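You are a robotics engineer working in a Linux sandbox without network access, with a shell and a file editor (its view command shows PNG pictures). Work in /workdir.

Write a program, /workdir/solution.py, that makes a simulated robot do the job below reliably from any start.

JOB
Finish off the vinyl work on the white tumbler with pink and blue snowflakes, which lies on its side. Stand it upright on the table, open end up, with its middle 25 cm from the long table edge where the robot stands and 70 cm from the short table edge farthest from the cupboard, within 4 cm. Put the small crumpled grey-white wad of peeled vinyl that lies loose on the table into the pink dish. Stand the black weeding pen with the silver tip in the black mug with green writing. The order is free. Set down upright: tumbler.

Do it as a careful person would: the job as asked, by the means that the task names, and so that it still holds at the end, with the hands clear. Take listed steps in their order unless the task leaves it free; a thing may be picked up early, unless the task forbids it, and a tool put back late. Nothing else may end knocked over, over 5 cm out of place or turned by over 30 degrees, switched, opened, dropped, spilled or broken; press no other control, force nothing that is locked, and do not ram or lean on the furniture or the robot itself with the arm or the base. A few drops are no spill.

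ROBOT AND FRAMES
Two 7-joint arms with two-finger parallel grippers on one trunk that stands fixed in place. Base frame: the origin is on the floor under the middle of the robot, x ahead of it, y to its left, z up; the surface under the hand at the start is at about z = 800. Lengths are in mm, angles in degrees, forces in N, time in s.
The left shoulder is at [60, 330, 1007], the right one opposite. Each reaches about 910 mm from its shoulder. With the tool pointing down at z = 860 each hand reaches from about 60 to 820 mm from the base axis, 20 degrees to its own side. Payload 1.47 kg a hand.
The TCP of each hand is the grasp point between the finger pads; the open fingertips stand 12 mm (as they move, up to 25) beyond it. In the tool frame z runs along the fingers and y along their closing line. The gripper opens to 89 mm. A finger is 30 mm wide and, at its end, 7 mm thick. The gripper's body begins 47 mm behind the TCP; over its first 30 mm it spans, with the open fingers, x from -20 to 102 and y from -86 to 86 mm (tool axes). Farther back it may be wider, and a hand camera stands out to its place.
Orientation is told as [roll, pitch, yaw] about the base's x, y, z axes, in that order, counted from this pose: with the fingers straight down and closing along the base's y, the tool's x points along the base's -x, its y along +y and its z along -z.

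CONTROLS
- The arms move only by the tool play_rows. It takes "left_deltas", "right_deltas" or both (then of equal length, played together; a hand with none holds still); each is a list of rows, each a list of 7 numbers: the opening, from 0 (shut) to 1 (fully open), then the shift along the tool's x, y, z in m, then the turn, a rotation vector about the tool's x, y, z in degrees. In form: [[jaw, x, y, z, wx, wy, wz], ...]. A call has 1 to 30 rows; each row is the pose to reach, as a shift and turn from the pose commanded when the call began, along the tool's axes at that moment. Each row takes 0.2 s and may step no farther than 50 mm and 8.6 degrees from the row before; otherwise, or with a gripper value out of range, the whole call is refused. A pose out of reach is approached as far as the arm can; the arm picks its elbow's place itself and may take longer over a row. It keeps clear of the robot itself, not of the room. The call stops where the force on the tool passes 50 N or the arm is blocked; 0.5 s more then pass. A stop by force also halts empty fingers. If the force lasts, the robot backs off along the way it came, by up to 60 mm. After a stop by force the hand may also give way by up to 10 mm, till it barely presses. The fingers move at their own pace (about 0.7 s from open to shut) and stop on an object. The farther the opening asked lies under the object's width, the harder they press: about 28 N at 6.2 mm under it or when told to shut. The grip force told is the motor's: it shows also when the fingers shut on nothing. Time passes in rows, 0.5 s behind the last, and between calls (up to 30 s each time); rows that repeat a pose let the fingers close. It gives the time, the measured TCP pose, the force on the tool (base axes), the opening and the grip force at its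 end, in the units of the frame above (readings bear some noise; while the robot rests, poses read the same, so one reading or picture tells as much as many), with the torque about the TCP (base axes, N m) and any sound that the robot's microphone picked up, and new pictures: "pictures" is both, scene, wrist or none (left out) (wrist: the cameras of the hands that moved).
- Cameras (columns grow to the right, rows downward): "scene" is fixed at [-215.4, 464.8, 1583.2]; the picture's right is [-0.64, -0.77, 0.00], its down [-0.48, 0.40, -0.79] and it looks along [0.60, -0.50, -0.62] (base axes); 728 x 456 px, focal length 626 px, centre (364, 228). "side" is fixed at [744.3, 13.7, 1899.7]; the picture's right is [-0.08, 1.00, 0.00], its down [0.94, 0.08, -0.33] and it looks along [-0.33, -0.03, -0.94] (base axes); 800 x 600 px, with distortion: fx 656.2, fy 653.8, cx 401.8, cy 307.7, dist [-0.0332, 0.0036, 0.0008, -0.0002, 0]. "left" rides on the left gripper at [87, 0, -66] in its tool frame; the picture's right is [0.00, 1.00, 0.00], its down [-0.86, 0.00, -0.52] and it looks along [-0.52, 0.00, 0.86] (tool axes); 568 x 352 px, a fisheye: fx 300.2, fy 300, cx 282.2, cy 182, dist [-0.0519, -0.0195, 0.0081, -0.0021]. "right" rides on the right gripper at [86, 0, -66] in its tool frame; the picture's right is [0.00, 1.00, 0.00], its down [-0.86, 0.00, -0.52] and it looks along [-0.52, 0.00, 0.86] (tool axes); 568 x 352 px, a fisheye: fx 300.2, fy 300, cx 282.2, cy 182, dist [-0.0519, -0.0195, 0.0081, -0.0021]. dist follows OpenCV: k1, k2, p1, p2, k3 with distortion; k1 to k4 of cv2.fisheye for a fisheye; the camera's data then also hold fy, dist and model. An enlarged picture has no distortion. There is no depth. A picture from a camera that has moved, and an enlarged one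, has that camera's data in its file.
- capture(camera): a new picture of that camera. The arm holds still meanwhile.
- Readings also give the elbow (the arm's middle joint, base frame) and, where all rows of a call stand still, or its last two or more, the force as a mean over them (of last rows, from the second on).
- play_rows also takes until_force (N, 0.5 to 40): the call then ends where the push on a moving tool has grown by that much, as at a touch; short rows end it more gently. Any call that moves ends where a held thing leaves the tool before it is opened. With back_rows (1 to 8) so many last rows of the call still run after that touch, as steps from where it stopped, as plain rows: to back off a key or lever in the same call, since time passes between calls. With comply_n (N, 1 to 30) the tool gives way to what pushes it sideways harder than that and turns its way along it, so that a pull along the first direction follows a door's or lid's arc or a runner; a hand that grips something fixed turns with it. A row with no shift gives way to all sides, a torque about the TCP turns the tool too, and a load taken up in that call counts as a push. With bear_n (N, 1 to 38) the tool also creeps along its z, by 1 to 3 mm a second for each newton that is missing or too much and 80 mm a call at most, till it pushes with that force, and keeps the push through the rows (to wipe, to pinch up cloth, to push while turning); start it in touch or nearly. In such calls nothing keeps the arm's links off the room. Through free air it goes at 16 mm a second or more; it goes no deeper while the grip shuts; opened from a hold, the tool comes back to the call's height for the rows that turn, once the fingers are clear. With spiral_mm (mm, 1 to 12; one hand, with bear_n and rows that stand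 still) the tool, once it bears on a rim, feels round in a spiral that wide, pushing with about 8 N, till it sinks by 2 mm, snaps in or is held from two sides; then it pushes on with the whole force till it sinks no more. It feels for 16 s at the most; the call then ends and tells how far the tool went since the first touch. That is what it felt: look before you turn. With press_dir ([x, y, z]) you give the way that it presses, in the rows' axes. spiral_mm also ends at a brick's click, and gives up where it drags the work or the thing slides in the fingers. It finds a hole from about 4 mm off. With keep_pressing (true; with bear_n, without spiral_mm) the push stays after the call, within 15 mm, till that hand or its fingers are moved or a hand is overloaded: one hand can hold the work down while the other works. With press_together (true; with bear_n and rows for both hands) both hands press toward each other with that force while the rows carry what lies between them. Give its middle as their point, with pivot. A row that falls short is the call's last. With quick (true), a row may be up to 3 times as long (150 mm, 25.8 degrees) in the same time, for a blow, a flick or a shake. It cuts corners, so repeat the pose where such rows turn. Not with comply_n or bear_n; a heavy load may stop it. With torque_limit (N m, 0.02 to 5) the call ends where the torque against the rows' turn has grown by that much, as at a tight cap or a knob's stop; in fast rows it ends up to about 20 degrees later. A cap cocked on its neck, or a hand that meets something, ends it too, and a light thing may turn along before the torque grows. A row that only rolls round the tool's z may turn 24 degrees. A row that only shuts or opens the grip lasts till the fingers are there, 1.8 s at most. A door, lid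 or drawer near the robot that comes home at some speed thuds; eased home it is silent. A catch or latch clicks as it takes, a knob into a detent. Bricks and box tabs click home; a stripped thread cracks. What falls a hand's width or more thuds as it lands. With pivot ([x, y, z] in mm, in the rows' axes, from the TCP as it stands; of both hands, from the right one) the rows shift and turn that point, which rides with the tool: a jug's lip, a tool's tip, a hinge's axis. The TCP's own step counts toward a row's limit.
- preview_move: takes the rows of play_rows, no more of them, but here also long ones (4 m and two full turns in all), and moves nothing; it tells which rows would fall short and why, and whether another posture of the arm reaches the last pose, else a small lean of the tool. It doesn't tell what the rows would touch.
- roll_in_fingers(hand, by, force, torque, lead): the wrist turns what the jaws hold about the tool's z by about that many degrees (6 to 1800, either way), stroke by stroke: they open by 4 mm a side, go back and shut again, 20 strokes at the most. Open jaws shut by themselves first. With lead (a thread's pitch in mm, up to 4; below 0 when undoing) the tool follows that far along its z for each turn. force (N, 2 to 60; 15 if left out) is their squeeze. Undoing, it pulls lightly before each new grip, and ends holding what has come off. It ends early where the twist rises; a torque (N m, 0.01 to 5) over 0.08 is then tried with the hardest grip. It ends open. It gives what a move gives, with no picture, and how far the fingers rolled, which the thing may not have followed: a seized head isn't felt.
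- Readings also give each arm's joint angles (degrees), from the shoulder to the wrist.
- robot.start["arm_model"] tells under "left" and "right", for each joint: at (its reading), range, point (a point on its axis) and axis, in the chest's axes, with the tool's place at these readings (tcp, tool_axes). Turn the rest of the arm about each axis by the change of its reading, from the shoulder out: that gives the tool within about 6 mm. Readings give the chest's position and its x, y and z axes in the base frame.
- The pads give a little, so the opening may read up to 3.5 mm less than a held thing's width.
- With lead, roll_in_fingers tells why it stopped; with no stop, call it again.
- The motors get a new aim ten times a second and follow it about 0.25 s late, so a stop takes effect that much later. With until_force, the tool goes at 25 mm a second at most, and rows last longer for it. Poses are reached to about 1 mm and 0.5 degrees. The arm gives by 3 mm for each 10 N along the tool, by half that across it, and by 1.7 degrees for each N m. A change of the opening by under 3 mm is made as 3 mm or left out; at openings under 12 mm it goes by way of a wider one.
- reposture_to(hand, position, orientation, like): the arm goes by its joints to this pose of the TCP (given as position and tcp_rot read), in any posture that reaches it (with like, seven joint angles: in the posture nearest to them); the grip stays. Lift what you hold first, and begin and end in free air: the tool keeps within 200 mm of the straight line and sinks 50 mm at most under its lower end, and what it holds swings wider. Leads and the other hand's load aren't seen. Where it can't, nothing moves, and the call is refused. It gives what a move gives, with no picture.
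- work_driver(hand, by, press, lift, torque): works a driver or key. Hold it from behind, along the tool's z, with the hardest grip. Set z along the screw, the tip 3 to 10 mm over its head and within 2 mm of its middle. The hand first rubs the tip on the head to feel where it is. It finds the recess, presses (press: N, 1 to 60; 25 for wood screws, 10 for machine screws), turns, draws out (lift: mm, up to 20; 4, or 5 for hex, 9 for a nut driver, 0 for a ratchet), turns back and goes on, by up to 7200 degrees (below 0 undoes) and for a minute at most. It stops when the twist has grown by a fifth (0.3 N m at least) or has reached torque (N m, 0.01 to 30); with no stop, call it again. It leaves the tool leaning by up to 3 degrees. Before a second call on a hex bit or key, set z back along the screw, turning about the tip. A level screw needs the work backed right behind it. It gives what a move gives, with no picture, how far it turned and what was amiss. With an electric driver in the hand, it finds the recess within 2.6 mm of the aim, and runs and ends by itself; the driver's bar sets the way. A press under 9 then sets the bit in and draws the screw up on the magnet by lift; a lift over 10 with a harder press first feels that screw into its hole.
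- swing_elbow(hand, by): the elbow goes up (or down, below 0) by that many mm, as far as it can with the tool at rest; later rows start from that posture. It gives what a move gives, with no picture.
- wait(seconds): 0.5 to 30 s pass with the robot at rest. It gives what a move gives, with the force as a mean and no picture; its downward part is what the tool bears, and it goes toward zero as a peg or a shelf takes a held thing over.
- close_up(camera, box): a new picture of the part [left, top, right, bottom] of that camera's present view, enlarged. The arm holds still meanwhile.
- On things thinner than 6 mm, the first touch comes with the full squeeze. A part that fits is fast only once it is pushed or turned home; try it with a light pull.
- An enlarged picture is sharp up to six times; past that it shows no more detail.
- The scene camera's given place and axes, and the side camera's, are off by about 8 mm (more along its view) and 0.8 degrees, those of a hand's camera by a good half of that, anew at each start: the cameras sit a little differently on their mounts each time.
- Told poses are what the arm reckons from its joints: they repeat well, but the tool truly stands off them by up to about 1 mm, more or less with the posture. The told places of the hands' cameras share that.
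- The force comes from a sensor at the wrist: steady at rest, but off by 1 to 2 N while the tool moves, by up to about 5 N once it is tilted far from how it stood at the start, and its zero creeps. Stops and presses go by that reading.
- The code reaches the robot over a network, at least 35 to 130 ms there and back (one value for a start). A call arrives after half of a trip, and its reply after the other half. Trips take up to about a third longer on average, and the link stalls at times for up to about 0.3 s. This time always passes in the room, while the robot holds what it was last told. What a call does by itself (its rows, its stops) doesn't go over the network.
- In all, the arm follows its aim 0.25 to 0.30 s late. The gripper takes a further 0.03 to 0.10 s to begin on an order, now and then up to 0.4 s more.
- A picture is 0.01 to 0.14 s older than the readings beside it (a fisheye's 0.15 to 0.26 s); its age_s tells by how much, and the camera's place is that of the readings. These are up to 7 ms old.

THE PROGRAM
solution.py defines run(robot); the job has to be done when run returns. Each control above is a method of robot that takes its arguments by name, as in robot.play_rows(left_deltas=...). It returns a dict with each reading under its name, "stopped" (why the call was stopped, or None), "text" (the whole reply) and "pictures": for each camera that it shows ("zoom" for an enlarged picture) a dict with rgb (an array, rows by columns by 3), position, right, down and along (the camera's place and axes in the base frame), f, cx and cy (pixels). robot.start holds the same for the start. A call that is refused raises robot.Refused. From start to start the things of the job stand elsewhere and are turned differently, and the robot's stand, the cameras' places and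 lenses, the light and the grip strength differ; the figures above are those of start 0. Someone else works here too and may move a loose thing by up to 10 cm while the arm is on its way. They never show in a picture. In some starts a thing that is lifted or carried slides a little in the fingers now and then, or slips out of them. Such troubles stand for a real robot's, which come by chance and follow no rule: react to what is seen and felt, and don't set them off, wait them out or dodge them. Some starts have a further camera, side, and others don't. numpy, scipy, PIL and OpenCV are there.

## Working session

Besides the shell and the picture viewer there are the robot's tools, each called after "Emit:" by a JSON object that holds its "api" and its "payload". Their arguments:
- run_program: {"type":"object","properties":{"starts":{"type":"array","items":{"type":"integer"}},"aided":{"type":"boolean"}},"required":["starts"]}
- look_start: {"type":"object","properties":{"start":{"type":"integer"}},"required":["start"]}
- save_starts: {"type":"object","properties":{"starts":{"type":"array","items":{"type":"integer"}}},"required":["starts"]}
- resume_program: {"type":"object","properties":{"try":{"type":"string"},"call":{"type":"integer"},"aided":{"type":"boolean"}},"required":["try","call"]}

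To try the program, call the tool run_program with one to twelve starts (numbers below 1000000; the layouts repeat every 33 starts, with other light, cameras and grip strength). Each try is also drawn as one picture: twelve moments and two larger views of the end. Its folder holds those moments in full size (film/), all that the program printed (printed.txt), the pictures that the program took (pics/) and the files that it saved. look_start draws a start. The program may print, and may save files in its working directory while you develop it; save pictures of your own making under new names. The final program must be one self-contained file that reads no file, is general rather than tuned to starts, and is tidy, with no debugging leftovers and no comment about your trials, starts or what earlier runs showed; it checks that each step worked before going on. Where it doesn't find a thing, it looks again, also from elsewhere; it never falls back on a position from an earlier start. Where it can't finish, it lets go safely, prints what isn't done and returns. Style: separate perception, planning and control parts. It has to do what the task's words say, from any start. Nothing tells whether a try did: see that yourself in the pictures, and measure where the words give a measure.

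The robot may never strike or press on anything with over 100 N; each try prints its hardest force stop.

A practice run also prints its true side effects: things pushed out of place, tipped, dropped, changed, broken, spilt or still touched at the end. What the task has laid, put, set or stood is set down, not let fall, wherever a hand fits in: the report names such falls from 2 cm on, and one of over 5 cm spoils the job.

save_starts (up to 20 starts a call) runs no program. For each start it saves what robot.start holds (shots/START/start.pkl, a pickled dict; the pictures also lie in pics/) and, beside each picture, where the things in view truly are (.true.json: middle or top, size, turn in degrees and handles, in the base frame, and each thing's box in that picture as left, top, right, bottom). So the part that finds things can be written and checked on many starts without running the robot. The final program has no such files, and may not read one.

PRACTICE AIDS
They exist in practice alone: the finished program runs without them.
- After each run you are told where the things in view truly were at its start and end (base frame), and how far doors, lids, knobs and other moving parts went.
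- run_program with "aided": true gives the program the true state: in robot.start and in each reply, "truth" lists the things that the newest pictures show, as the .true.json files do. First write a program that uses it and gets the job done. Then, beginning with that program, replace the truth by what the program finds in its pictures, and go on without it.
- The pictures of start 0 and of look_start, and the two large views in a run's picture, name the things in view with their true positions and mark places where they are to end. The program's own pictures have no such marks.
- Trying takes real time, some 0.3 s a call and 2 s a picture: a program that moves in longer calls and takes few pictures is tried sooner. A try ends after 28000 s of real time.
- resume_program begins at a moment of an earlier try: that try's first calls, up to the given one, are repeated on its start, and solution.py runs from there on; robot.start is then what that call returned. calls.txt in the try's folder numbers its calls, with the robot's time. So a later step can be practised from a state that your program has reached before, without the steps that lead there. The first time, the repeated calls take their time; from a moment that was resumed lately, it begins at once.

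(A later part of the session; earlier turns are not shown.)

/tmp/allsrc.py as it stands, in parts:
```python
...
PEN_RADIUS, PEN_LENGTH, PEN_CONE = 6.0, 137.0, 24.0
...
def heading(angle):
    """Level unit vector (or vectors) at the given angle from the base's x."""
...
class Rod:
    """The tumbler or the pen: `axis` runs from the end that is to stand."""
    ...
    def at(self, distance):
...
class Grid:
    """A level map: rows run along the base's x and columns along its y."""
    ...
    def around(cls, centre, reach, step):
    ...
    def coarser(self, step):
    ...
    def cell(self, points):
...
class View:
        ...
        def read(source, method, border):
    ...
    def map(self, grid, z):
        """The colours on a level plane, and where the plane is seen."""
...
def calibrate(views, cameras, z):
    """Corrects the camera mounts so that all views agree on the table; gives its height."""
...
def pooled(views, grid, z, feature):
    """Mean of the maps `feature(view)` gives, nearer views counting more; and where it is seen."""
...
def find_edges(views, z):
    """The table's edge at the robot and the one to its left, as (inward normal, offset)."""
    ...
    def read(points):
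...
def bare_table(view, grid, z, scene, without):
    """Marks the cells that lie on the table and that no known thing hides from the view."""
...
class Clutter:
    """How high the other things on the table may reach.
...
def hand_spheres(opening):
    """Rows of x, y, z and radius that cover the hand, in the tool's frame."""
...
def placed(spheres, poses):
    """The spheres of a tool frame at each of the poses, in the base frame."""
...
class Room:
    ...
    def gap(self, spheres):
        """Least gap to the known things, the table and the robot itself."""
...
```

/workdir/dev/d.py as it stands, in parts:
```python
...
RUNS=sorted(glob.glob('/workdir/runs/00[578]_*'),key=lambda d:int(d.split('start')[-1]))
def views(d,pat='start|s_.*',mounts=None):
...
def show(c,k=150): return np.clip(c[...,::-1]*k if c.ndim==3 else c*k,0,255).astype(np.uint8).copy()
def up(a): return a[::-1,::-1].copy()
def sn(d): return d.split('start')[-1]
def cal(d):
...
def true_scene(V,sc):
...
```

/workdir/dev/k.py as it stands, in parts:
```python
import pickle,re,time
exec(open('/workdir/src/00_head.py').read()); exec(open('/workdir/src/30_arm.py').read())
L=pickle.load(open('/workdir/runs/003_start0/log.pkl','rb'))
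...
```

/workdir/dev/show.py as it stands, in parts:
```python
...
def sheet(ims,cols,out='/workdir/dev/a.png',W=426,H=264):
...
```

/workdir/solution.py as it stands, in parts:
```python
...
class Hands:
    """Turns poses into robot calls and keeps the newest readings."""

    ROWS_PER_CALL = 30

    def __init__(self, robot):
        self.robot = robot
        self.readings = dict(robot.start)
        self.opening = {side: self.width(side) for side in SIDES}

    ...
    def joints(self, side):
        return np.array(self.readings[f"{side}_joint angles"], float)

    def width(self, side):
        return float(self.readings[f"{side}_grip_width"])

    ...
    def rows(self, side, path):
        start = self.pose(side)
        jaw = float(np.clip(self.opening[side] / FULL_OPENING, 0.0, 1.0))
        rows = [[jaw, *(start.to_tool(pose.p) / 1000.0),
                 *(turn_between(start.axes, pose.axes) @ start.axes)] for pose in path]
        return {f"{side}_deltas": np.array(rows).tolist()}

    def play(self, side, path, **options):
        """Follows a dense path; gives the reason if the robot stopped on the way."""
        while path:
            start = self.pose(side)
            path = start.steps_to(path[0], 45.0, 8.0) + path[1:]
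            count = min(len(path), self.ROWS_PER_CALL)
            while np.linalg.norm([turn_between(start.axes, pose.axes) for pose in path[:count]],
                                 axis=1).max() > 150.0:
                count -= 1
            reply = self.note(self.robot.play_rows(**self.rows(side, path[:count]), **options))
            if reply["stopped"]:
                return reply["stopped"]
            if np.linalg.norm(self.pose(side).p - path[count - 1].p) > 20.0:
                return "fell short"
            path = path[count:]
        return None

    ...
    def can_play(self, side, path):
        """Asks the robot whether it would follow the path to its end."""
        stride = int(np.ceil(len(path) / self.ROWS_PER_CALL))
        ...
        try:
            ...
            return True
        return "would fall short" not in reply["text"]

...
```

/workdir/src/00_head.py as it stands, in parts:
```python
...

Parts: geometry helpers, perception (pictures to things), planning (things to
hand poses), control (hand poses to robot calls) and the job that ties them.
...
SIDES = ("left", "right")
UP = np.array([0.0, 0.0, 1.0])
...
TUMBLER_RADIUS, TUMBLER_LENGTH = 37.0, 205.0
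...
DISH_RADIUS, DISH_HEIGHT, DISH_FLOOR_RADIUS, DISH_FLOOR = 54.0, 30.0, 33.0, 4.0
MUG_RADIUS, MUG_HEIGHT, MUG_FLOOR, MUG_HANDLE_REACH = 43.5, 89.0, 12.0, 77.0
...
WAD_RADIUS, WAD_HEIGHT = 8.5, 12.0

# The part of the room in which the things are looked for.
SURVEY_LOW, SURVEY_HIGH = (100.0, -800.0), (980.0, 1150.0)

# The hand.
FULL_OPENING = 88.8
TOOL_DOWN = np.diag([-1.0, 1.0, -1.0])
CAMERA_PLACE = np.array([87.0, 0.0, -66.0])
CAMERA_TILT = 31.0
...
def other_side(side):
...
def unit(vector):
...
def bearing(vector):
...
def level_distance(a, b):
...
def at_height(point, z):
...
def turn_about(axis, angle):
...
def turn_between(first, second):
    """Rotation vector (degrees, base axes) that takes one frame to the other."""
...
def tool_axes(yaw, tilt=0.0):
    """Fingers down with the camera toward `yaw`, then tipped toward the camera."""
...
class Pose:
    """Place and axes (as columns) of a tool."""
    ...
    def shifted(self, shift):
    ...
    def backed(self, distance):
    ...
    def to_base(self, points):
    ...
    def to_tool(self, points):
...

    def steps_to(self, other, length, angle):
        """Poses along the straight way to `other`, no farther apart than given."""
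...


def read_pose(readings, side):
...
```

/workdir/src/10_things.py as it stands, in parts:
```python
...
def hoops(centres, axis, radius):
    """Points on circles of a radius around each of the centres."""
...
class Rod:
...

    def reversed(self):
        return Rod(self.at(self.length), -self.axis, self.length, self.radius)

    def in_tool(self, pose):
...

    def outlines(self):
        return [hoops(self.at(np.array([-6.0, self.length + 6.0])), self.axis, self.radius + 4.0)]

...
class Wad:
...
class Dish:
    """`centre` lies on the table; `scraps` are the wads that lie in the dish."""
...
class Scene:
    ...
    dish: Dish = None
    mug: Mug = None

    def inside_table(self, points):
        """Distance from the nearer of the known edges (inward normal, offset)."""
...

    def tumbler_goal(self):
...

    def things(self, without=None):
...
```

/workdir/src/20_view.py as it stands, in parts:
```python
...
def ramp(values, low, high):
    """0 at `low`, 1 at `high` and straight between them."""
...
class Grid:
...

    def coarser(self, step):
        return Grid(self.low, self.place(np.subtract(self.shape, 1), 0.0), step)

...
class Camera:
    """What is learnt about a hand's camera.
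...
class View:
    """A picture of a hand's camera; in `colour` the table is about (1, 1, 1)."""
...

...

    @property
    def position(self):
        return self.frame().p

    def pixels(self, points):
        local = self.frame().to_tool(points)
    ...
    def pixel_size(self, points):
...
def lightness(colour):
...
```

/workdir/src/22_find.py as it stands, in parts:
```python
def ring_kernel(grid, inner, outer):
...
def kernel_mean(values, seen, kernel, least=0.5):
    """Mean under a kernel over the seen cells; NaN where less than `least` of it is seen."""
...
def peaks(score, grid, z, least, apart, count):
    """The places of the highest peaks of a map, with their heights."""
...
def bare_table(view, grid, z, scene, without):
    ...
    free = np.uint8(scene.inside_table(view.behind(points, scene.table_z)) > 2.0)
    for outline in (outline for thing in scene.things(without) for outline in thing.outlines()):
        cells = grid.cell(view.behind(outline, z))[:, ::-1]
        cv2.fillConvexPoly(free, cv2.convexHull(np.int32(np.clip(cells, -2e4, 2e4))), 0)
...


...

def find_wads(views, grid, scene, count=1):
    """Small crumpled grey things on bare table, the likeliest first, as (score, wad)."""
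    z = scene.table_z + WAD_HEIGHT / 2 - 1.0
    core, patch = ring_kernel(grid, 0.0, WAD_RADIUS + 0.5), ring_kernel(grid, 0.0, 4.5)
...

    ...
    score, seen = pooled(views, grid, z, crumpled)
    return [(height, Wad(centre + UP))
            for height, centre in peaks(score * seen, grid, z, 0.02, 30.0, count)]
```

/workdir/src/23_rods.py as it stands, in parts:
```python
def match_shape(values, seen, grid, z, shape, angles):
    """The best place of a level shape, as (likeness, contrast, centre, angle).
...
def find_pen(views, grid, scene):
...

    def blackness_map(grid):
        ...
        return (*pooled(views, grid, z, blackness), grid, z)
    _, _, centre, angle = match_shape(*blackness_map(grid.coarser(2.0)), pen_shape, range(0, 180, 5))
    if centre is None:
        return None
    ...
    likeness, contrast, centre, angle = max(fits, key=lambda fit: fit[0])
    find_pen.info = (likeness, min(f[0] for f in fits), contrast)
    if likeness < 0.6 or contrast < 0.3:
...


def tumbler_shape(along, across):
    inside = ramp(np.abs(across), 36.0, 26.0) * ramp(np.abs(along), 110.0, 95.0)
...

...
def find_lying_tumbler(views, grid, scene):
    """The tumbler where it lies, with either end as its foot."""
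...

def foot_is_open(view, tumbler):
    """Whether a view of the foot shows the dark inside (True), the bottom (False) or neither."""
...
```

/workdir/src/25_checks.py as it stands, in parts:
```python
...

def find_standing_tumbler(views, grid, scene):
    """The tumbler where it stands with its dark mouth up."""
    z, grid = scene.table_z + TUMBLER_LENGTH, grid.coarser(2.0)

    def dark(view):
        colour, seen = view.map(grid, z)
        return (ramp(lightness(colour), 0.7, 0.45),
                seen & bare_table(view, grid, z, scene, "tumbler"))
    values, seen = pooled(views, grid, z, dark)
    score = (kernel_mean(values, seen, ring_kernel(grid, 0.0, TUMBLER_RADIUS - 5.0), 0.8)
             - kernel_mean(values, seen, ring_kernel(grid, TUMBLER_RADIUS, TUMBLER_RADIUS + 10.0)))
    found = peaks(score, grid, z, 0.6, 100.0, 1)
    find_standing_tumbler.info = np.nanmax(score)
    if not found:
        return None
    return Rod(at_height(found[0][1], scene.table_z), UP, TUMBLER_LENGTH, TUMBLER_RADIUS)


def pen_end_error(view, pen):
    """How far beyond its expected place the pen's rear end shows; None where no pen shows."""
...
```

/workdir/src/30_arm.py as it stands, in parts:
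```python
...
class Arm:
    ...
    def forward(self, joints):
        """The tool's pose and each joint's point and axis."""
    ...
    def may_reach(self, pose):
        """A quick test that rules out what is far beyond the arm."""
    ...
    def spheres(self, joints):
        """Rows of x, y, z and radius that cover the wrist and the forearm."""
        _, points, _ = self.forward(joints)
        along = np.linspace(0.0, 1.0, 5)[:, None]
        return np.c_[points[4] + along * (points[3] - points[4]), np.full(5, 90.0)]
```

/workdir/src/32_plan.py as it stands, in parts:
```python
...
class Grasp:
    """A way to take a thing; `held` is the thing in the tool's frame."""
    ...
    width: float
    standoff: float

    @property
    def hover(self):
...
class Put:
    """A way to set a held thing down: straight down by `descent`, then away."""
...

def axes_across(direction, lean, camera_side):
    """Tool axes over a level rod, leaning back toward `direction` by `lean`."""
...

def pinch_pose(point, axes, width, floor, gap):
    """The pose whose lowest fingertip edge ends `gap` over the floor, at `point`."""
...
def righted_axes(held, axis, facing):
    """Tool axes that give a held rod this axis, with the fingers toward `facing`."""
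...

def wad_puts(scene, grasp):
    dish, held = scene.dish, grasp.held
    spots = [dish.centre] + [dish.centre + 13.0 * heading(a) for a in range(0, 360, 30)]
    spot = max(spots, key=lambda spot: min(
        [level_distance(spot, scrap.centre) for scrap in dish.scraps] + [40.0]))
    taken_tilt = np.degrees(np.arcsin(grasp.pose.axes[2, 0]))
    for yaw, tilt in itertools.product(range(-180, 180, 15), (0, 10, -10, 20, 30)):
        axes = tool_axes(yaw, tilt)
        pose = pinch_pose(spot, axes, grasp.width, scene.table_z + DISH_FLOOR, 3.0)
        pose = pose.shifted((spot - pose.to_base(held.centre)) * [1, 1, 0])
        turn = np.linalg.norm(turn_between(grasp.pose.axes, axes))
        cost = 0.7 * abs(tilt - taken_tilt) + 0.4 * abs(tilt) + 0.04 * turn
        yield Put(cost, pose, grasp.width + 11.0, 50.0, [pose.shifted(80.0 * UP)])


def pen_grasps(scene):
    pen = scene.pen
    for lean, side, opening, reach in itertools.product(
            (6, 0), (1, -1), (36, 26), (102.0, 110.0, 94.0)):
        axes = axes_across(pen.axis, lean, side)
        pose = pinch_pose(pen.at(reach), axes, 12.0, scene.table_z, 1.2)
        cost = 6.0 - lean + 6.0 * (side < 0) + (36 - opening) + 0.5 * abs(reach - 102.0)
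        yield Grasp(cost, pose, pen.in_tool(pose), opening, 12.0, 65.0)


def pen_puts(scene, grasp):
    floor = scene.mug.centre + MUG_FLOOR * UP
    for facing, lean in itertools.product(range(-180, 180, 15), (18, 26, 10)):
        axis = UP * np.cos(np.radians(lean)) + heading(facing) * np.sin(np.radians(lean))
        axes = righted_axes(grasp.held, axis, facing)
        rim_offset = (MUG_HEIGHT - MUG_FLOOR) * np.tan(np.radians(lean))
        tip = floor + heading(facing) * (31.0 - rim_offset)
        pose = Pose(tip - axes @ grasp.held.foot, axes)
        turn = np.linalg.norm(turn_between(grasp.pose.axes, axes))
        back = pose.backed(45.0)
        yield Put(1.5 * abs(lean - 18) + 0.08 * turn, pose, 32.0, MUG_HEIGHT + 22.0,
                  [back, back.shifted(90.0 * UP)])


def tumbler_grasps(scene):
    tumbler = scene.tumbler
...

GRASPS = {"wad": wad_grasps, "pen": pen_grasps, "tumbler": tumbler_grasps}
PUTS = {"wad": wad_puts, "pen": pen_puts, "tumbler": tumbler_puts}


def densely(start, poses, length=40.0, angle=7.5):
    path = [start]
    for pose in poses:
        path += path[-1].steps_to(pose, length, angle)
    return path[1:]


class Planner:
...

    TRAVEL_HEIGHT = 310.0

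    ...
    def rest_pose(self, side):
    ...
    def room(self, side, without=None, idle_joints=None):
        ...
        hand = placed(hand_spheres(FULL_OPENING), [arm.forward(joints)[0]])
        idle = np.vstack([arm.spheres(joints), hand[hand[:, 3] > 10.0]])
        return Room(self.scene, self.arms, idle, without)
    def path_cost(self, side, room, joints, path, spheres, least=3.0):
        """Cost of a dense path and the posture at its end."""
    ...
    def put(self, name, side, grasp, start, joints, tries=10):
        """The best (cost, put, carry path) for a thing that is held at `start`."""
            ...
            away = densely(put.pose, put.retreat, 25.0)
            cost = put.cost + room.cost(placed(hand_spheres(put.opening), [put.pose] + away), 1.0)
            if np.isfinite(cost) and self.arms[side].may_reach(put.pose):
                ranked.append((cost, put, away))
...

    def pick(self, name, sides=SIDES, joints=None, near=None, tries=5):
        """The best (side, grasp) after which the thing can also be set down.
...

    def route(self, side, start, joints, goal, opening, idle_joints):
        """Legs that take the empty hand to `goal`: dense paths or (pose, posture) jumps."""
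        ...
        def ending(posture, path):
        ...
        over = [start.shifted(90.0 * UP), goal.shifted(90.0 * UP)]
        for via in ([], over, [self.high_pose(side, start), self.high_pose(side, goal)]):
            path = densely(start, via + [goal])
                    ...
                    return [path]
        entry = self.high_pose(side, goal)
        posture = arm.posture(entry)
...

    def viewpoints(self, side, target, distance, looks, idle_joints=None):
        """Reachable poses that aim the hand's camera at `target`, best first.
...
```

View /workdir/dev/a.png

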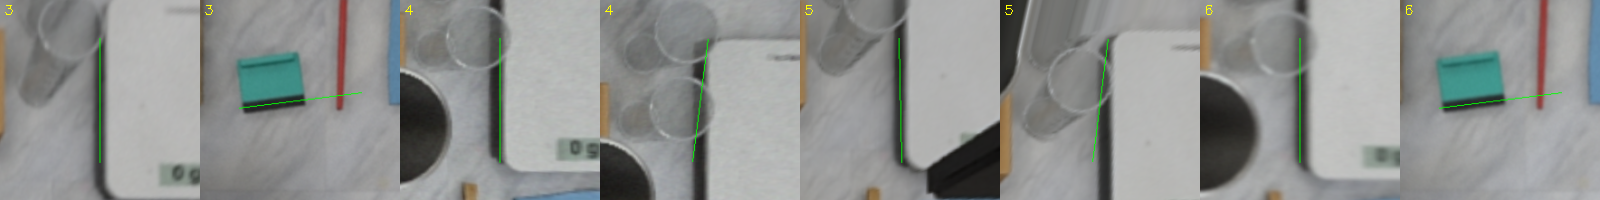

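```bash
cd /workdir; cat > /tmp/ed.py <<'E'
def sub(p,a,b):
    p='/workdir/src/'+p
    s=open(p).read(); assert s.count(a)==1,(p,s.count(a),a); open(p,'w').write(s.replace(a,b))
def between(p,a,b,new):
    p='/workdir/src/'+p
    s=open(p).read(); i=s.index(a); j=s.index(b,i) if b else len(s); open(p,'w').write(s[:i]+new+s[j:])
E
cp /tmp/ed.py dev/ed.py; python3 - <<'E'
exec(open('/workdir/dev/ed.py').read())
between('23_rods.py',"    find_pen.info =","def tumbler_shape","""    if likeness < 0.65 or contrast < 0.5:
        return None
    pen = Rod(centre - PEN_LENGTH / 2 * heading(angle), heading(angle), PEN_LENGTH, PEN_RADIUS)

    def blackness_along(start, end):
        cells = fine[2].cell(pen.at(np.arange(start, end)))
        return ndimage.map_coordinates(fine[0], cells.T, order=1)
    barrel = np.percentile(blackness_along(PEN_CONE + 6.0, PEN_LENGTH - 12.0), 15)
    beyond = max(blackness_along(start, start + 8.0).mean() for start in (-16.0, PEN_LENGTH + 10.0))
    find_pen.info = (likeness, min(f[0] for f in fits), contrast, barrel-beyond)
    return pen if barrel - beyond > 0.5 else None


""")
sub('23_rods.py',"    _, _, centre, angle = match_shape(*blackness_map(grid.coarser(2.0)), pen_shape, range(0, 180, 5))\n","    find_pen.info=(0,0,0,0)\n    _, _, centre, angle = match_shape(*blackness_map(grid.coarser(2.0)), pen_shape, range(0, 180, 5))\n")
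E
cat > /tmp/t.py <<'E'
exec(open('/workdir/dev/d.py').read())
from multiprocessing import Pool
def f(d):
    m,sc=cal(d); V=views(d,'start|s_.*|pen|pen_z|pen_hover',m); o=[sn(d)]; true_scene(V,sc); true=sc.pen
    S=[v for v in V if re.fullmatch('start|s_.*',v.tag)]
    p=find_pen(S,G,sc); o.append(f'S {find_pen.info[3]:.2f}')
    sc.wad=true; p=find_pen(S,G,sc); o.append(f'F {find_pen.info[3]:.2f}')
    sc.tumbler=find_lying_tumbler(S,G,sc); sc.wad=None
    for v in V:
        if v.tag[0]=='p': find_pen([v],Grid.around(true.centre,120,1.),sc); o.append(f'{find_pen.info[3]:.2f}')
    return ' '.join(o)
print(' | '.join(Pool(2).map(f,RUNS)))
E
time python3 /tmp/t.py
```

```text
0 S 1.04 F -0.00 0.47 0.40 1.25 | 1 S 1.03 F 0.24 0.83 1.34 1.28 | 2 S 0.78 F 0.00 0.13 0.88 1.29 | 3 S 0.99 F -0.04 0.21 0.00 1.30 | 4 S 0.98 F 0.38 1.28 1.39 1.25 | 5 S 1.01 F 0.44 1.35 1.37 1.25 | 6 S 1.06 F 0.47 1.18 1.35 1.34 | 7 S 0.93 F 0.18 0.80 1.29 1.28 | 8 S 1.07 F 0.05 1.32 1.36 1.22 | 9 S 0.87 F -0.00 1.35 1.33 1.25 | 10 S 0.87 F 0.32 1.40 1.38 1.31 | 11 S 1.06 F 0.29 1.33 1.40 1.23 1.40 1.38 -0.03 | 12 S 1.14 F 0.27 0.29 0.04 1.23 | 13 S 0.78 F 0.16 0.26 0.81 1.20 | 14 S 1.18 F 0.47 1.26 1.35 1.30 | 15 S 0.98 F 0.28 0.53 1.33 1.09 | 16 S 1.03 F 0.77 1.30 1.40 1.20
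real	2m29.532s
user	4m36.144s
sys	0m2.208s
```

```bash
cd /workdir; python3 - <<'E'
exec(open('/workdir/dev/d.py').read())
ims=[]
for d in RUNS:
    if sn(d) not in('0','3','12','13','16'): continue
    m,sc=cal(d); v=views(d,'pen_z',m)[0]; true_scene([v],sc); g=Grid.around(sc.pen.centre,90,.6); c,s=v.map(g,806); ims.append((up(show(c*(s&bare_table(v,g,806,sc,'pen'))[...,None])),sn(d)))
sheet(ims,5,W=300,H=300)
E
```

```text
(no output)
```

View /workdir/dev/a.png

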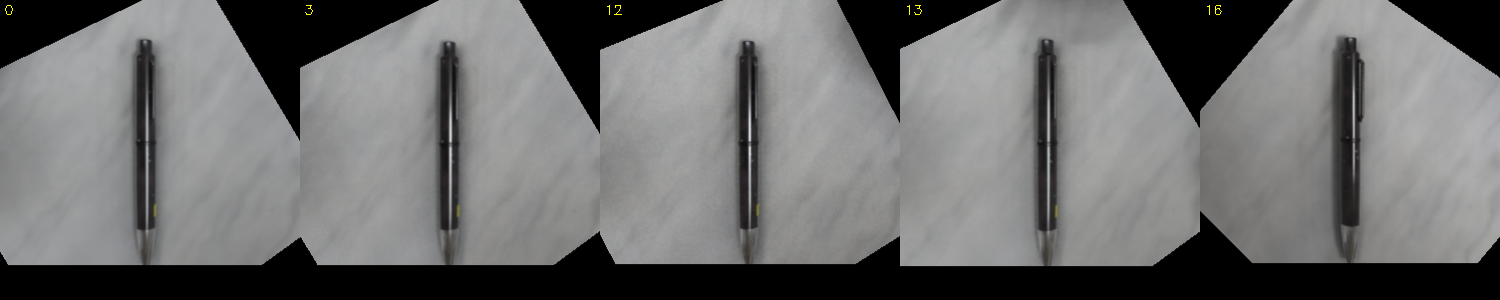

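```bash
cd /workdir; python3 - <<'E'
exec(open('/workdir/dev/ed.py').read())
between('23_rods.py',"    def blackness_along(start, end):","def tumbler_shape","""    def blackness_along(start, end):
        line = pen.at(np.arange(start, end))
        cells = fine[2].cell([line + aside * heading(angle + 90.0) for aside in (-3.0, 0.0, 3.0)])
        return ndimage.map_coordinates(fine[0], np.moveaxis(cells, -1, 0), order=1).max(axis=0)
    barrel = np.percentile(blackness_along(PEN_CONE + 6.0, PEN_LENGTH - 12.0), 15)
    beyond = max(blackness_along(start, start + 8.0).mean() for start in (-16.0, PEN_LENGTH + 10.0))
    find_pen.info = (likeness, min(f[0] for f in fits), contrast, barrel-beyond)
    return pen if barrel - beyond > 0.6 else None


""")
sub('23_rods.py',"likeness < 0.65 or","likeness < 0.72 or")
sub('00_head.py','''SURVEY_LOW, SURVEY_HIGH = (100.0, -800.0), (980.0, 1150.0)
''','''SURVEY_LOW, SURVEY_HIGH = (100.0, -800.0), (980.0, 1150.0)
REACH_LOW, REACH_HIGH = (130.0, -700.0), (900.0, 700.0)
''')
sub('00_head.py',"# The part of the room in which the things are looked for.","# The part of the room that is mapped, and the part in which the things are looked for.")
sub('10_things.py','''    mug: Mug = None
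''','''    mug: Mug = None
    look_alikes: list = field(default_factory=list)
''')
sub('10_things.py',"""    def outlines(self):
        return [np.vstack([hoops(self.centre, UP, DISH_FLOOR""","""    def moved_to(self, centre):
        return Dish(centre, [Wad(scrap.centre + centre - self.centre) for scrap in self.scraps])

    def outlines(self):
        return [np.vstack([hoops(self.centre, UP, DISH_FLOOR""")
sub('22_find.py',"    for outline in (outline for thing in scene.things(without) for outline in thing.outlines()):\n",
"    things = scene.things(without) + scene.look_alikes\n    for outline in (outline for thing in things for outline in thing.outlines()):\n")
between('22_find.py',"def find_wads(","    z = scene.table_z + WAD_HEIGHT",'''def find_wad(views, grid, scene):
    """The likeliest small crumpled grey thing on bare table."""
''')
between('22_find.py',"    return [(height, Wad(centre + UP))",None,'''    found = peaks(score * seen, grid, z, 0.045 if grid.step < 1.0 else 0.025, 30.0, 1)
    find_wad.info = np.nanmax(score * seen)
    return Wad(found[0][1] + UP) if found else None


''')
sub('20_view.py','''    def coarser(self, step):''','''    def at_step(self, step):''')
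for f in('22_find.py','23_rods.py','25_checks.py'):
    s=open('/workdir/src/'+f).read(); open('/workdir/src/'+f,'w').write(s.replace('.coarser(','.at_step('))
sub('23_rods.py',"""def foot_is_open""","""def find_standing_tumbler(views, grid, scene):
    \"\"\"The tumbler where it stands with its dark mouth up.\"\"\"
    z, grid = scene.table_z + TUMBLER_LENGTH, grid.at_step(2.0)

    def dark(view):
        colour, seen = view.map(grid, z)
        return ramp(lightness(colour), 0.7, 0.45), seen & bare_table(view, grid, z, scene, "tumbler")
    values, seen = pooled(views, grid, z, dark)
    score = (kernel_mean(values, seen, ring_kernel(grid, 0.0, TUMBLER_RADIUS - 5.0), 0.8)
             - kernel_mean(values, seen, ring_kernel(grid, TUMBLER_RADIUS, TUMBLER_RADIUS + 10.0)))
    found = peaks(score, grid, z, 0.6, 100.0, 1)
    find_standing_tumbler.info = np.nanmax(score)
    if not found:
        return None
    return Rod(at_height(found[0][1], scene.table_z), UP, TUMBLER_LENGTH, TUMBLER_RADIUS)


def foot_is_open""")
between('25_checks.py',"def find_standing_tumbler","def pen_end_error","")
sub('10_things.py',"""    def reversed(self):""","""    @property
    def stands(self):
        return abs(self.axis[2]) > 0.7

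    def reversed(self):""")

# planner
p='32_plan.py'
between(p,"def axes_across","def pinch_pose","")
sub(p,'''    standoff: float

''','''    standoff: float

''')
between(p,"def wad_puts","GRASPS = {",'''def wad_puts(scene, grasp):
    dish, held = scene.dish, grasp.held
    spots = [dish.centre] + [dish.centre + 13.0 * heading(a) for a in range(0, 360, 30)]
    spot = max(spots, key=lambda spot: min(
        [level_distance(spot, scrap.centre) for scrap in dish.scraps] + [40.0]))
    taken_tilt = np.degrees(np.arcsin(grasp.pose.axes[2, 0]))
    for yaw, tilt in itertools.product(range(-180, 180, 15), (0, 10, -10, 20, 30)):
        axes = tool_axes(yaw, tilt)
        pose = pinch_pose(spot, axes, grasp.width, scene.table_z + DISH_FLOOR, 3.0)
        pose = pose.shifted((spot - pose.to_base(held.centre)) * [1, 1, 0])
        cost = 0.7 * abs(tilt - taken_tilt) + 0.4 * abs(tilt)
        yield Put(cost, pose, grasp.width + 11.0, 50.0, [pose.shifted(80.0 * UP)])


def pen_grasps(scene):
    """Near the rear end and with the camera toward it, so that it is on top in the end."""
    pen = scene.pen
    for lean, opening, reach in itertools.product((6, 0), (36, 26), (102.0, 110.0, 94.0)):
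        pose = pinch_pose(pen.at(reach), tool_axes(bearing(pen.axis), -lean), 12.0, scene.table_z, 1.2)
        cost = 6.0 - lean + (36 - opening) + 0.5 * abs(reach - 102.0)
        yield Grasp(cost, pose, pen.in_tool(pose), opening, 2 * PEN_RADIUS, 65.0)


def pen_puts(scene, grasp):
    """Tip down, and leaning almost against the mug's rim."""
    floor = scene.mug.centre + MUG_FLOOR * UP
    for facing, lean in itertools.product(range(-180, 180, 15), (18, 26, 10)):
        axis = UP * np.cos(np.radians(lean)) + heading(facing) * np.sin(np.radians(lean))
        axes = righted_axes(grasp.held, axis, facing)
        rim_offset = (MUG_HEIGHT - MUG_FLOOR) * np.tan(np.radians(lean))
        tip = floor + heading(facing) * (31.0 - rim_offset)
        pose = Pose(tip - axes @ grasp.held.foot, axes)
        back = pose.backed(45.0)
        yield Put(1.5 * abs(lean - 18), pose, 32.0, MUG_HEIGHT + 22.0, [back, back.shifted(90.0 * UP)])


def tumbler_grasps(scene):
    """Across the middle and with the camera toward the mouth."""
    tumbler = scene.tumbler
    if tumbler.stands:
        ways = [(0.0, 115.0, tool_axes(yaw, 80.0)) for yaw in range(-180, 180, 15)]
    else:
        ways = [(0.7 * (5 - lean), reach, tool_axes(bearing(tumbler.axis), -lean))
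                for lean, reach in itertools.product((5, 0, -10), (110.0, 125.0, 95.0))]
    for cost, reach, axes in ways:
        pose = Pose(tumbler.at(reach), axes).backed(5.0)
        yield Grasp(cost + 0.8 * abs(reach - 110.0), pose, tumbler.in_tool(pose), FULL_OPENING,
                    2 * TUMBLER_RADIUS, 85.0)


def tumbler_puts(scene, grasp):
    goal = scene.tumbler_goal()
    others = scene.things(without="tumbler")

    def crowding(spot):
        gaps = [thing.distance(spot + 20.0 * UP) - TUMBLER_RADIUS for thing in others]
        return 3.0 * max(0.0, 15.0 - min(gaps, default=1e3)) + level_distance(spot, goal)
    spots = [goal + r * heading(a) for r in (0.0, 12.0, 24.0) for a in range(0, 360, 30)]
    spot = min(spots, key=crowding)
    for facing in range(-180, 180, 15):
        axes = righted_axes(grasp.held, UP, facing)
        pose = Pose(spot - axes @ grasp.held.foot, axes)
        back = pose.backed(85.0)
        yield Put(0.0, pose, FULL_OPENING, 30.0, [back, back.shifted(110.0 * UP)])


''')
sub(p,'''"tumbler": tumbler_puts}
''','''"tumbler": tumbler_puts}
TURN_COSTS = {"wad": 0.04, "pen": 0.08, "tumbler": 0.15}


def aimed(axes, target, distance):
    """The pose with these axes whose camera looks at the target from a distance."""
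    along = axes @ turn_about([0, 1, 0], -CAMERA_TILT) @ UP
    return Pose(target - distance * along - axes @ CAMERA_PLACE, axes)
''')
sub(p,'''            cost = put.cost + room.cost(placed(hand_spheres(put.opening), [put.pose] + away), 1.0)
''','''            cost = (put.cost + TURN_COSTS[name] * start.angle_to(put.pose)
                    + room.cost(placed(hand_spheres(put.opening), [put.pose] + away), 1.0))
''')
sub('00_head.py','''    def steps_to(self''','''    def distance_to(self, other):
        return float(np.linalg.norm(other.p - self.p))

    def angle_to(self, other):
        return float(np.linalg.norm(turn_between(self.axes, other.axes)))

    def steps_to(self''')
sub(p,"TRAVEL_HEIGHT = 310.0","TRAVEL_HEIGHT = 295.0  # of the hand's lowest part over the table")
between(p,"    def pick(self","    def route(self",'''    def pick(self, name, failed=(), tries=5):
        """The best (side, grasp) after which the thing can also be set down.

        `failed` lists the (side, pose) of grasps that came to nothing.
        """
        ranked = []
        for side in SIDES:
            room = self.room(side, without=name)
            for grasp in GRASPS[name](self.scene):
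                if not self.arms[side].may_reach(grasp.hover):
                    continue
                way = densely(grasp.hover, [grasp.pose], 20.0)
                repeats = sum(hand == side and pose.distance_to(grasp.pose) < 25.0
                              and pose.angle_to(grasp.pose) < 40.0 for hand, pose in failed)
                cost = (grasp.cost + 60.0 * repeats + self.crossing(side, grasp.pose)
                        + room.cost(placed(hand_spheres(grasp.opening), way)))
                if np.isfinite(cost):
                    ranked.append((cost, side, grasp, room, way))
        ranked.sort(key=lambda entry: entry[0])
        best, left = (np.inf, None, None), dict.fromkeys(SIDES, tries)
        for cost, side, grasp, room, way in ranked:
            if cost >= best[0] or left[side] <= (0 if best[1] else -3 * tries):
                continue
            posture = self.arms[side].posture(grasp.hover)
            if posture is None:
                continue
            extra, posture = self.path_cost(side, room, posture, way, hand_spheres(grasp.opening))
            if posture is None:
                continue
            left[side] -= 1
            cost += extra + self.put(name, side, grasp, grasp.pose, posture, tries=4)[0]
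            if cost < best[0]:
                best = (cost, side, grasp)
        return best[1:]

    def crossing(self, side, pose):
        """Cost of working close in front of the other shoulder."""
        return 0.25 * max(0.0, 380.0 - level_distance(pose.p, self.arms[other_side(side)].shoulder))

    def detour(self, name, side, grasp, start, joints, target):
        """A path with the held thing to where the camera sees `target` beside the fingers."""
        room = self.room(side, without=name)
        loaded = np.vstack([hand_spheres(grasp.width), grasp.held.spheres()])
        best = (np.inf, None)
        for distance, aside in itertools.product((220.0, 280.0), (110.0, -110.0)):
            pose = aimed(start.axes, target + aside * start.axes[:, 1], distance)
            path = densely(start, [Pose(at_height(start.p, pose.p[2]), start.axes), pose], 30.0)
            cost = self.path_cost(side, room, joints, path, loaded)[0] + 2.0 * len(path)
            if cost < best[0]:
                best = (cost, path)
        return best[1]

    def high_pose(self, side, pose):
        """A pose with the same axes, within easy reach and over all on the table."""
        shoulder = self.arms[side].shoulder
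        wrist = pose.backed(245.0).p
        offset = (wrist - shoulder) * [1, 1, 0]
        distance = np.linalg.norm(offset)
        shift = unit(offset) * (np.clip(distance, 280.0, 430.0) - distance)
        spheres = placed(hand_spheres(FULL_OPENING), [pose])
        lowest = (spheres[:, 2] - spheres[:, 3]).min()
        return pose.shifted(shift + max(0.0, self.scene.table_z + self.TRAVEL_HEIGHT - lowest) * UP)

    def escapes(self, side, start, joints, opening, idle_joints):
        """Short paths that take the empty hand out of a tight place, best first."""
        room, spheres = self.room(side, idle_joints=idle_joints), hand_spheres(opening)
        least = min(10.0, room.gap(placed(spheres, [start])) - 3.0)
        upright = tool_axes(bearing(start.axes[:, 0] + start.axes[:, 2]), 25.0)
        outward = unit((start.p - self.arms[side].shoulder) * [1, 1, 0])
        ends = [Pose(start.p + rise * UP + reach * outward, axes)
                for axes in (upright, start.axes) for rise in (110.0, 50.0)
                for reach in (0.0, 80.0, -80.0)]
        for end in ends:
            path = densely(start, [end])
            if room.gap(placed(spheres, path)) >= least and self.arms[side].follow(joints, path):
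                yield path

''')
sub(p,'''    def route(self, side, start, joints, goal, opening, idle_joints):''','''    def route(self, side, start, joints, goal, opening, idle_joints, may_glide):''')
between(p,"        for via in ([], over,","        entry = self.high_pose",'''        glides = ([], over, [self.high_pose(side, start), self.high_pose(side, goal)])
        for via in glides if may_glide else ():
            path = densely(start, via + [goal])
            if room.cost(placed(spheres, path), least) <= ends + 10.0:
                posture = ending(joints, path)
                if posture is not None and np.abs(posture - wanted).max() < 25.0:
                    return [path]
''')
between(p,"    def viewpoints(self",None,'''    def viewpoints(self, target, distance, looks):
        """Reachable (cost, side, pose) that aim a hand's camera at `target`.

        `looks(outward)` gives the (cost, yaw, tilt) to try for an arm that reaches that way.
        """
        for side, arm in self.arms.items():
            room = self.room(side)
            for cost, yaw, tilt in looks(bearing(target - arm.shoulder)):
                pose = aimed(tool_axes(yaw, tilt), target, distance)
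                cost += room.cost(placed(hand_spheres(FULL_OPENING), [pose]), 20.0)
                posture = arm.posture(pose) if np.isfinite(cost) else None
                if posture is not None:
                    cost += (room.cost(arm.spheres(posture)[:3], 0.0) + self.crossing(side, pose)
                             + max(0.0, 25.0 - arm.room(posture)))
                    if np.isfinite(cost):
                        yield cost, side, pose


''')
sub(p,"idle = np.vstack([arm.spheres(joints), hand","idle = np.vstack([arm.spheres(joints), hand")
sub('30_arm.py','''        """Rows of x, y, z and radius that cover the wrist and the forearm."""
        _, points, _ = self.forward(joints)
        along = np.linspace(0.0, 1.0, 5)[:, None]
        return np.c_[points[4] + along * (points[3] - points[4]), np.full(5, 90.0)]
''','''        """Rows of x, y, z and radius that cover the arm, from the wrist to the shoulder."""
        _, points, _ = self.forward(joints)
        along = np.linspace(0.0, 1.0, 5)[:, None]
        forearm = points[4] + along * (points[3] - points[4])
        upper_arm = points[3] + along[1:4] * (self.shoulder - points[3])
        return np.c_[np.vstack([forearm, upper_arm]), [90.0] * 5 + [70.0] * 3]
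''')
E
cat > src/40_control.py <<'E'
# ---------------------------------------------------------------------------
# Control
# ---------------------------------------------------------------------------

class Setback(Exception):
    """A step did not work out."""


class Hands:
    """Turns poses into robot calls and keeps the newest readings."""

    ROWS_PER_CALL = 30
    JAW_STEP = 3.5

    def __init__(self, robot):
        self.robot = robot
        self.readings = dict(robot.start)
        self.opening = {side: self.width(side) for side in SIDES}

    def note(self, reply):
        self.readings.update(reply)
        return reply

    def pose(self, side):
        return read_pose(self.readings, side)

    def joints(self, side):
        return np.array(self.readings[f"{side}_joint angles"], float)

    def width(self, side):
        return float(self.readings[f"{side}_grip_width"])

    def is_at(self, side, pose):
        return self.pose(side).distance_to(pose) < 5.0 and self.pose(side).angle_to(pose) < 3.0

    def rows(self, side, path):
        start = self.pose(side)
        jaw = float(np.clip(self.opening[side] / FULL_OPENING, 0.0, 1.0))
        rows = [[jaw, *(start.to_tool(pose.p) / 1000.0),
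                 *(turn_between(start.axes, pose.axes) @ start.axes)] for pose in path]
        return {f"{side}_deltas": np.array(rows).tolist()}

    def play(self, side, path, **options):
        """Follows a dense path; gives the reason if the robot stopped on the way."""
        while path:
            start = self.pose(side)
            path = start.steps_to(path[0], 45.0, 8.0) + path[1:]
            rows = list(itertools.takewhile(lambda pose: start.angle_to(pose) < 150.0,
                                            path[:self.ROWS_PER_CALL]))
            reply = self.note(self.robot.play_rows(**self.rows(side, rows), **options))
            if reply["stopped"]:
                return reply["stopped"]
            if self.pose(side).distance_to(rows[-1]) > 20.0:
                return "the arm fell short"
            path = path[len(rows):]
        return None

    def move(self, side, pose, step=30.0, **options):
        return self.play(side, self.pose(side).steps_to(pose, step, max(step / 5.0, 1.0)), **options)

    def can_play(self, side, path):
        """Asks the robot whether it would follow the path to its end."""
        stride = int(np.ceil(len(path) / self.ROWS_PER_CALL))
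        try:
            reply = self.robot.preview_move(**self.rows(side, path[::-stride][::-1]))
        except self.robot.Refused:
            return True
        return "would fall short" not in reply["text"]

    def jump(self, side, pose, posture):
        angles = Rotation.from_matrix(pose.axes @ TOOL_DOWN).as_euler("xyz", degrees=True)
        try:
            reply = self.robot.reposture_to(hand=side, position=pose.p.tolist(),
                                            orientation=angles.tolist(), like=posture.tolist())
        except self.robot.Refused as refusal:
            return str(refusal)
        return self.note(reply)["stopped"]

    def lower_to_touch(self, side, pose, force, margin, step):
        """Comes down on `pose`, slowly within the margin; gives how far over it the touch was."""
        stopped = (self.move(side, pose.shifted(margin * UP), 8.0, until_force=force + 3.0)
                   or self.move(side, pose.shifted(-8.0 * UP), step, until_force=force))
        felt = stopped is not None and "force" in stopped
        return self.pose(side).p[2] - pose.p[2] if felt else None

    def grip(self, side, opening, rows=3):
        self.opening[side] = min(opening, FULL_OPENING)
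        return self.play(side, [self.pose(side)] * rows)

    def close_on(self, side, width):
        """Closes step by step till the fingers meet something, then grips it."""
        opening = min(self.opening[side], width + 3 * self.JAW_STEP)
        while opening > max(width - 9.0, 6.0) and self.readings[f"{side}_finger_force"] < 5.0:
            opening -= self.JAW_STEP
            stopped = self.grip(side, opening, rows=1)
            if stopped:
                return stopped
        return self.grip(side, self.width(side) + self.JAW_STEP) or self.grip(side, 0.0)

    def ease_open(self, side, opening):
        for _ in range(2):
            self.grip(side, self.width(side) + self.JAW_STEP)
        self.grip(side, max(opening, self.opening[side]))

    def picture(self, side):
        return self.note(self.robot.capture(camera=side))["pictures"][side]

    def enlarged(self, side, box):
        return self.note(self.robot.close_up(camera=side, box=box))["pictures"]["zoom"]


class Pilot:
    """Takes the empty hands from place to place."""

    def __init__(self, hands, planner):
        self.hands, self.planner = hands, planner

    def state(self, side):
        return dict(side=side, start=self.hands.pose(side), joints=self.hands.joints(side),
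                    opening=self.hands.opening[side],
                    idle_joints=self.hands.joints(other_side(side)))

    def follow(self, side, leg):
        if isinstance(leg, tuple):
            return self.hands.jump(side, *leg) is None
        return self.hands.can_play(side, leg) and self.hands.play(side, leg) is None

    def travel(self, side, goal):
        for attempt in range(3):
            if self.hands.is_at(side, goal):
                break
            if attempt == 2:
                escapes = itertools.islice(self.planner.escapes(**self.state(side)), 4)
                any(self.follow(side, path) for path in escapes)
            legs = self.planner.route(goal=goal, may_glide=attempt != 1, **self.state(side))
            all(self.follow(side, leg) for leg in legs or [])
        return self.hands.is_at(side, goal)

    def rest(self, side):
        return self.travel(side, self.planner.rest_pose(side))

    def send(self, side, goal):
        """Takes one hand to a goal, with the other out of its way."""
        return self.rest(other_side(side)) and self.travel(side, goal)


E
cat > src/50_observe.py <<'E'
# ---------------------------------------------------------------------------
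# The job: looking
# ---------------------------------------------------------------------------

FINDERS = {"tumbler": find_lying_tumbler, "dish": find_dish, "mug": find_mug,
           "pen": find_pen, "wad": find_wad}

# Camera distance, half width of the enlarged picture and the tool's tilts, to look at a thing.
CLOSE_LOOKS = {"tumbler": (330.0, 145.0, (31, 15, 0, 45)), "dish": (300.0, 80.0, (31, 15, 0, 45)),
               "mug": (320.0, 105.0, (0, 62, -5)), "pen": (280.0, 90.0, (31, 15, 0, 45)),
               "wad": (280.0, 47.0, (31, 15, 0, 45))}

# Places of the left camera (x, y, height over the table, yaw, tilt); the right one mirrors them.
SURVEYS = (((420, 240, 400, -90, 0), (490, 200, 410, 0, 0), (500, 220, 450, 0, 31),
            (700, 190, 420, 0, 31), (640, 520, 400, 15, 31), (330, 640, 400, 35, 31)),
           ((400, 180, 380, -30, 31), (600, 200, 380, -20, 10), (680, 380, 380, 0, 45),
            (450, 450, 380, 20, 10), (400, 760, 430, 50, 40)))
LEFT_END_VIEW = (330, 800, 400, 45, 31)


class Observer:
    """Moves the cameras and keeps the scene up to date."""

    def __init__(self, hands, pilot, planner, scene):
        self.hands, self.pilot, self.planner, self.scene = hands, pilot, planner, scene
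        self.cameras = {side: Camera(side) for side in SIDES}
        self.surveys = itertools.cycle(SURVEYS)

    def view(self, side, picture=None):
        picture = picture or self.hands.picture(side)
        return View(picture, self.cameras[side], self.hands.pose(side), self.hands.width(side))

    def zoom(self, wide, point, reach):
        half = min(reach / wide.pixel_size(point), wide.height / 2)
        middle = np.clip(wide.pixels(point), half, np.subtract([wide.width, wide.height], half))
        box = [int(value) for value in (*(middle - half), *(middle + half))]
        return self.view(wide.camera.side, self.hands.enlarged(wide.camera.side, box))

    def looks_at(self, target, distance, looks):
        """Views of a target, each from another place."""
        options = [(cost + 0.03 * self.hands.pose(side).distance_to(pose), side, pose)
                   for cost, side, pose in self.planner.viewpoints(target, distance, looks)]
        tried = []
        for _, side, pose in sorted(options, key=lambda option: option[0]):
            if len(tried) < 5 and all(hand != side or pose.angle_to(other) > 18.0
                                      for hand, other in tried):
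                tried.append((side, pose))
                if self.pilot.send(side, pose):
                    yield self.view(side)

    def look_down(self, target, distance, reach, tilts=(31, 15, 0, 45), skip=0):
        """A wide and an enlarged view of a target; `skip` turns to another viewpoint."""
        def looks(outward):
            return [(0.1 * abs(turn - 40 * skip) + 3.0 * rank, outward + turn, tilt)
                    for turn in (0, -40, 40, -80, 80) for rank, tilt in enumerate(tilts)]
        for wide in self.looks_at(target, distance, looks):
            return wide, self.zoom(wide, target, reach)
        raise Setback("no camera can be brought over the place")

    def sweep(self):
        """Views of the whole table, from other places than the last time."""
        views = [self.view(side) for side in SIDES]
        stops = [(side, stop) for stop in next(self.surveys) for side in SIDES]
        if self.scene.short_edge is None:
            stops.append(("left", LEFT_END_VIEW))
        for side, (x, y, height, yaw, tilt) in stops:
            sign = 1.0 if side == "left" else -1.0
            axes = tool_axes(sign * yaw, tilt)
            place = np.array([x, sign * y, self.scene.table_z + height])
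            if self.pilot.travel(side, Pose(place - axes @ CAMERA_PLACE, axes)):
                views.append(self.view(side))
        return views

    def survey(self):
        """Learns the cameras, the table and where things are, roughly."""
        scene, views = self.scene, []
        for _ in SURVEYS:
            views += self.sweep()
            for _ in range(2):
                scene.table_z = calibrate(views, self.cameras, scene.table_z)
            scene.long_edge, scene.short_edge = find_edges(views, scene.table_z)
            for name, finder in FINDERS.items():
                setattr(scene, name, finder(views, Grid(REACH_LOW, REACH_HIGH, 2.0), scene))
            if scene.short_edge and len(scene.things()) == len(FINDERS):
                break
        scene.clutter = Clutter(views, scene)

    def locate(self, name):
        """Fixes a thing's place from close by, searching ever wider; gives the close view."""
        scene, finder = self.scene, FINDERS[name]
        distance, reach, tilts = CLOSE_LOOKS[name]
        scene.look_alikes, overview = [], None
        for attempt in range(7):
            thing = getattr(scene, name)
            if thing is None:
                overview = overview if overview and attempt != 4 else self.sweep()
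                setattr(scene, name, finder(overview, Grid(REACH_LOW, REACH_HIGH, 2.0), scene))
                continue
            target = thing.centre + (MUG_HEIGHT / 2 * UP if name == "mug" else 0.0)
            wide, close = self.look_down(target, distance, reach, tilts, skip=attempt % 3 - (attempt % 3 == 2) * 3)
            found = finder([close], Grid.around(target, 1.3 * reach, reach / 90.0), scene)
            if found and level_distance(found.centre, target) < 0.3 * reach:
                setattr(scene, name, found)
                scene.look_alikes = []
                return close
            found = found or finder([wide], Grid.around(target, 260.0, 1.5), scene)
            if found is None or level_distance(found.centre, target) < 10.0:
                scene.look_alikes.append(thing)
                found = finder([wide], Grid.around(target, 260.0, 1.5), scene)
            setattr(scene, name, found)
        scene.look_alikes = []
        raise Setback(f"the {name} was not found")
E
```

```text
(no output)
```

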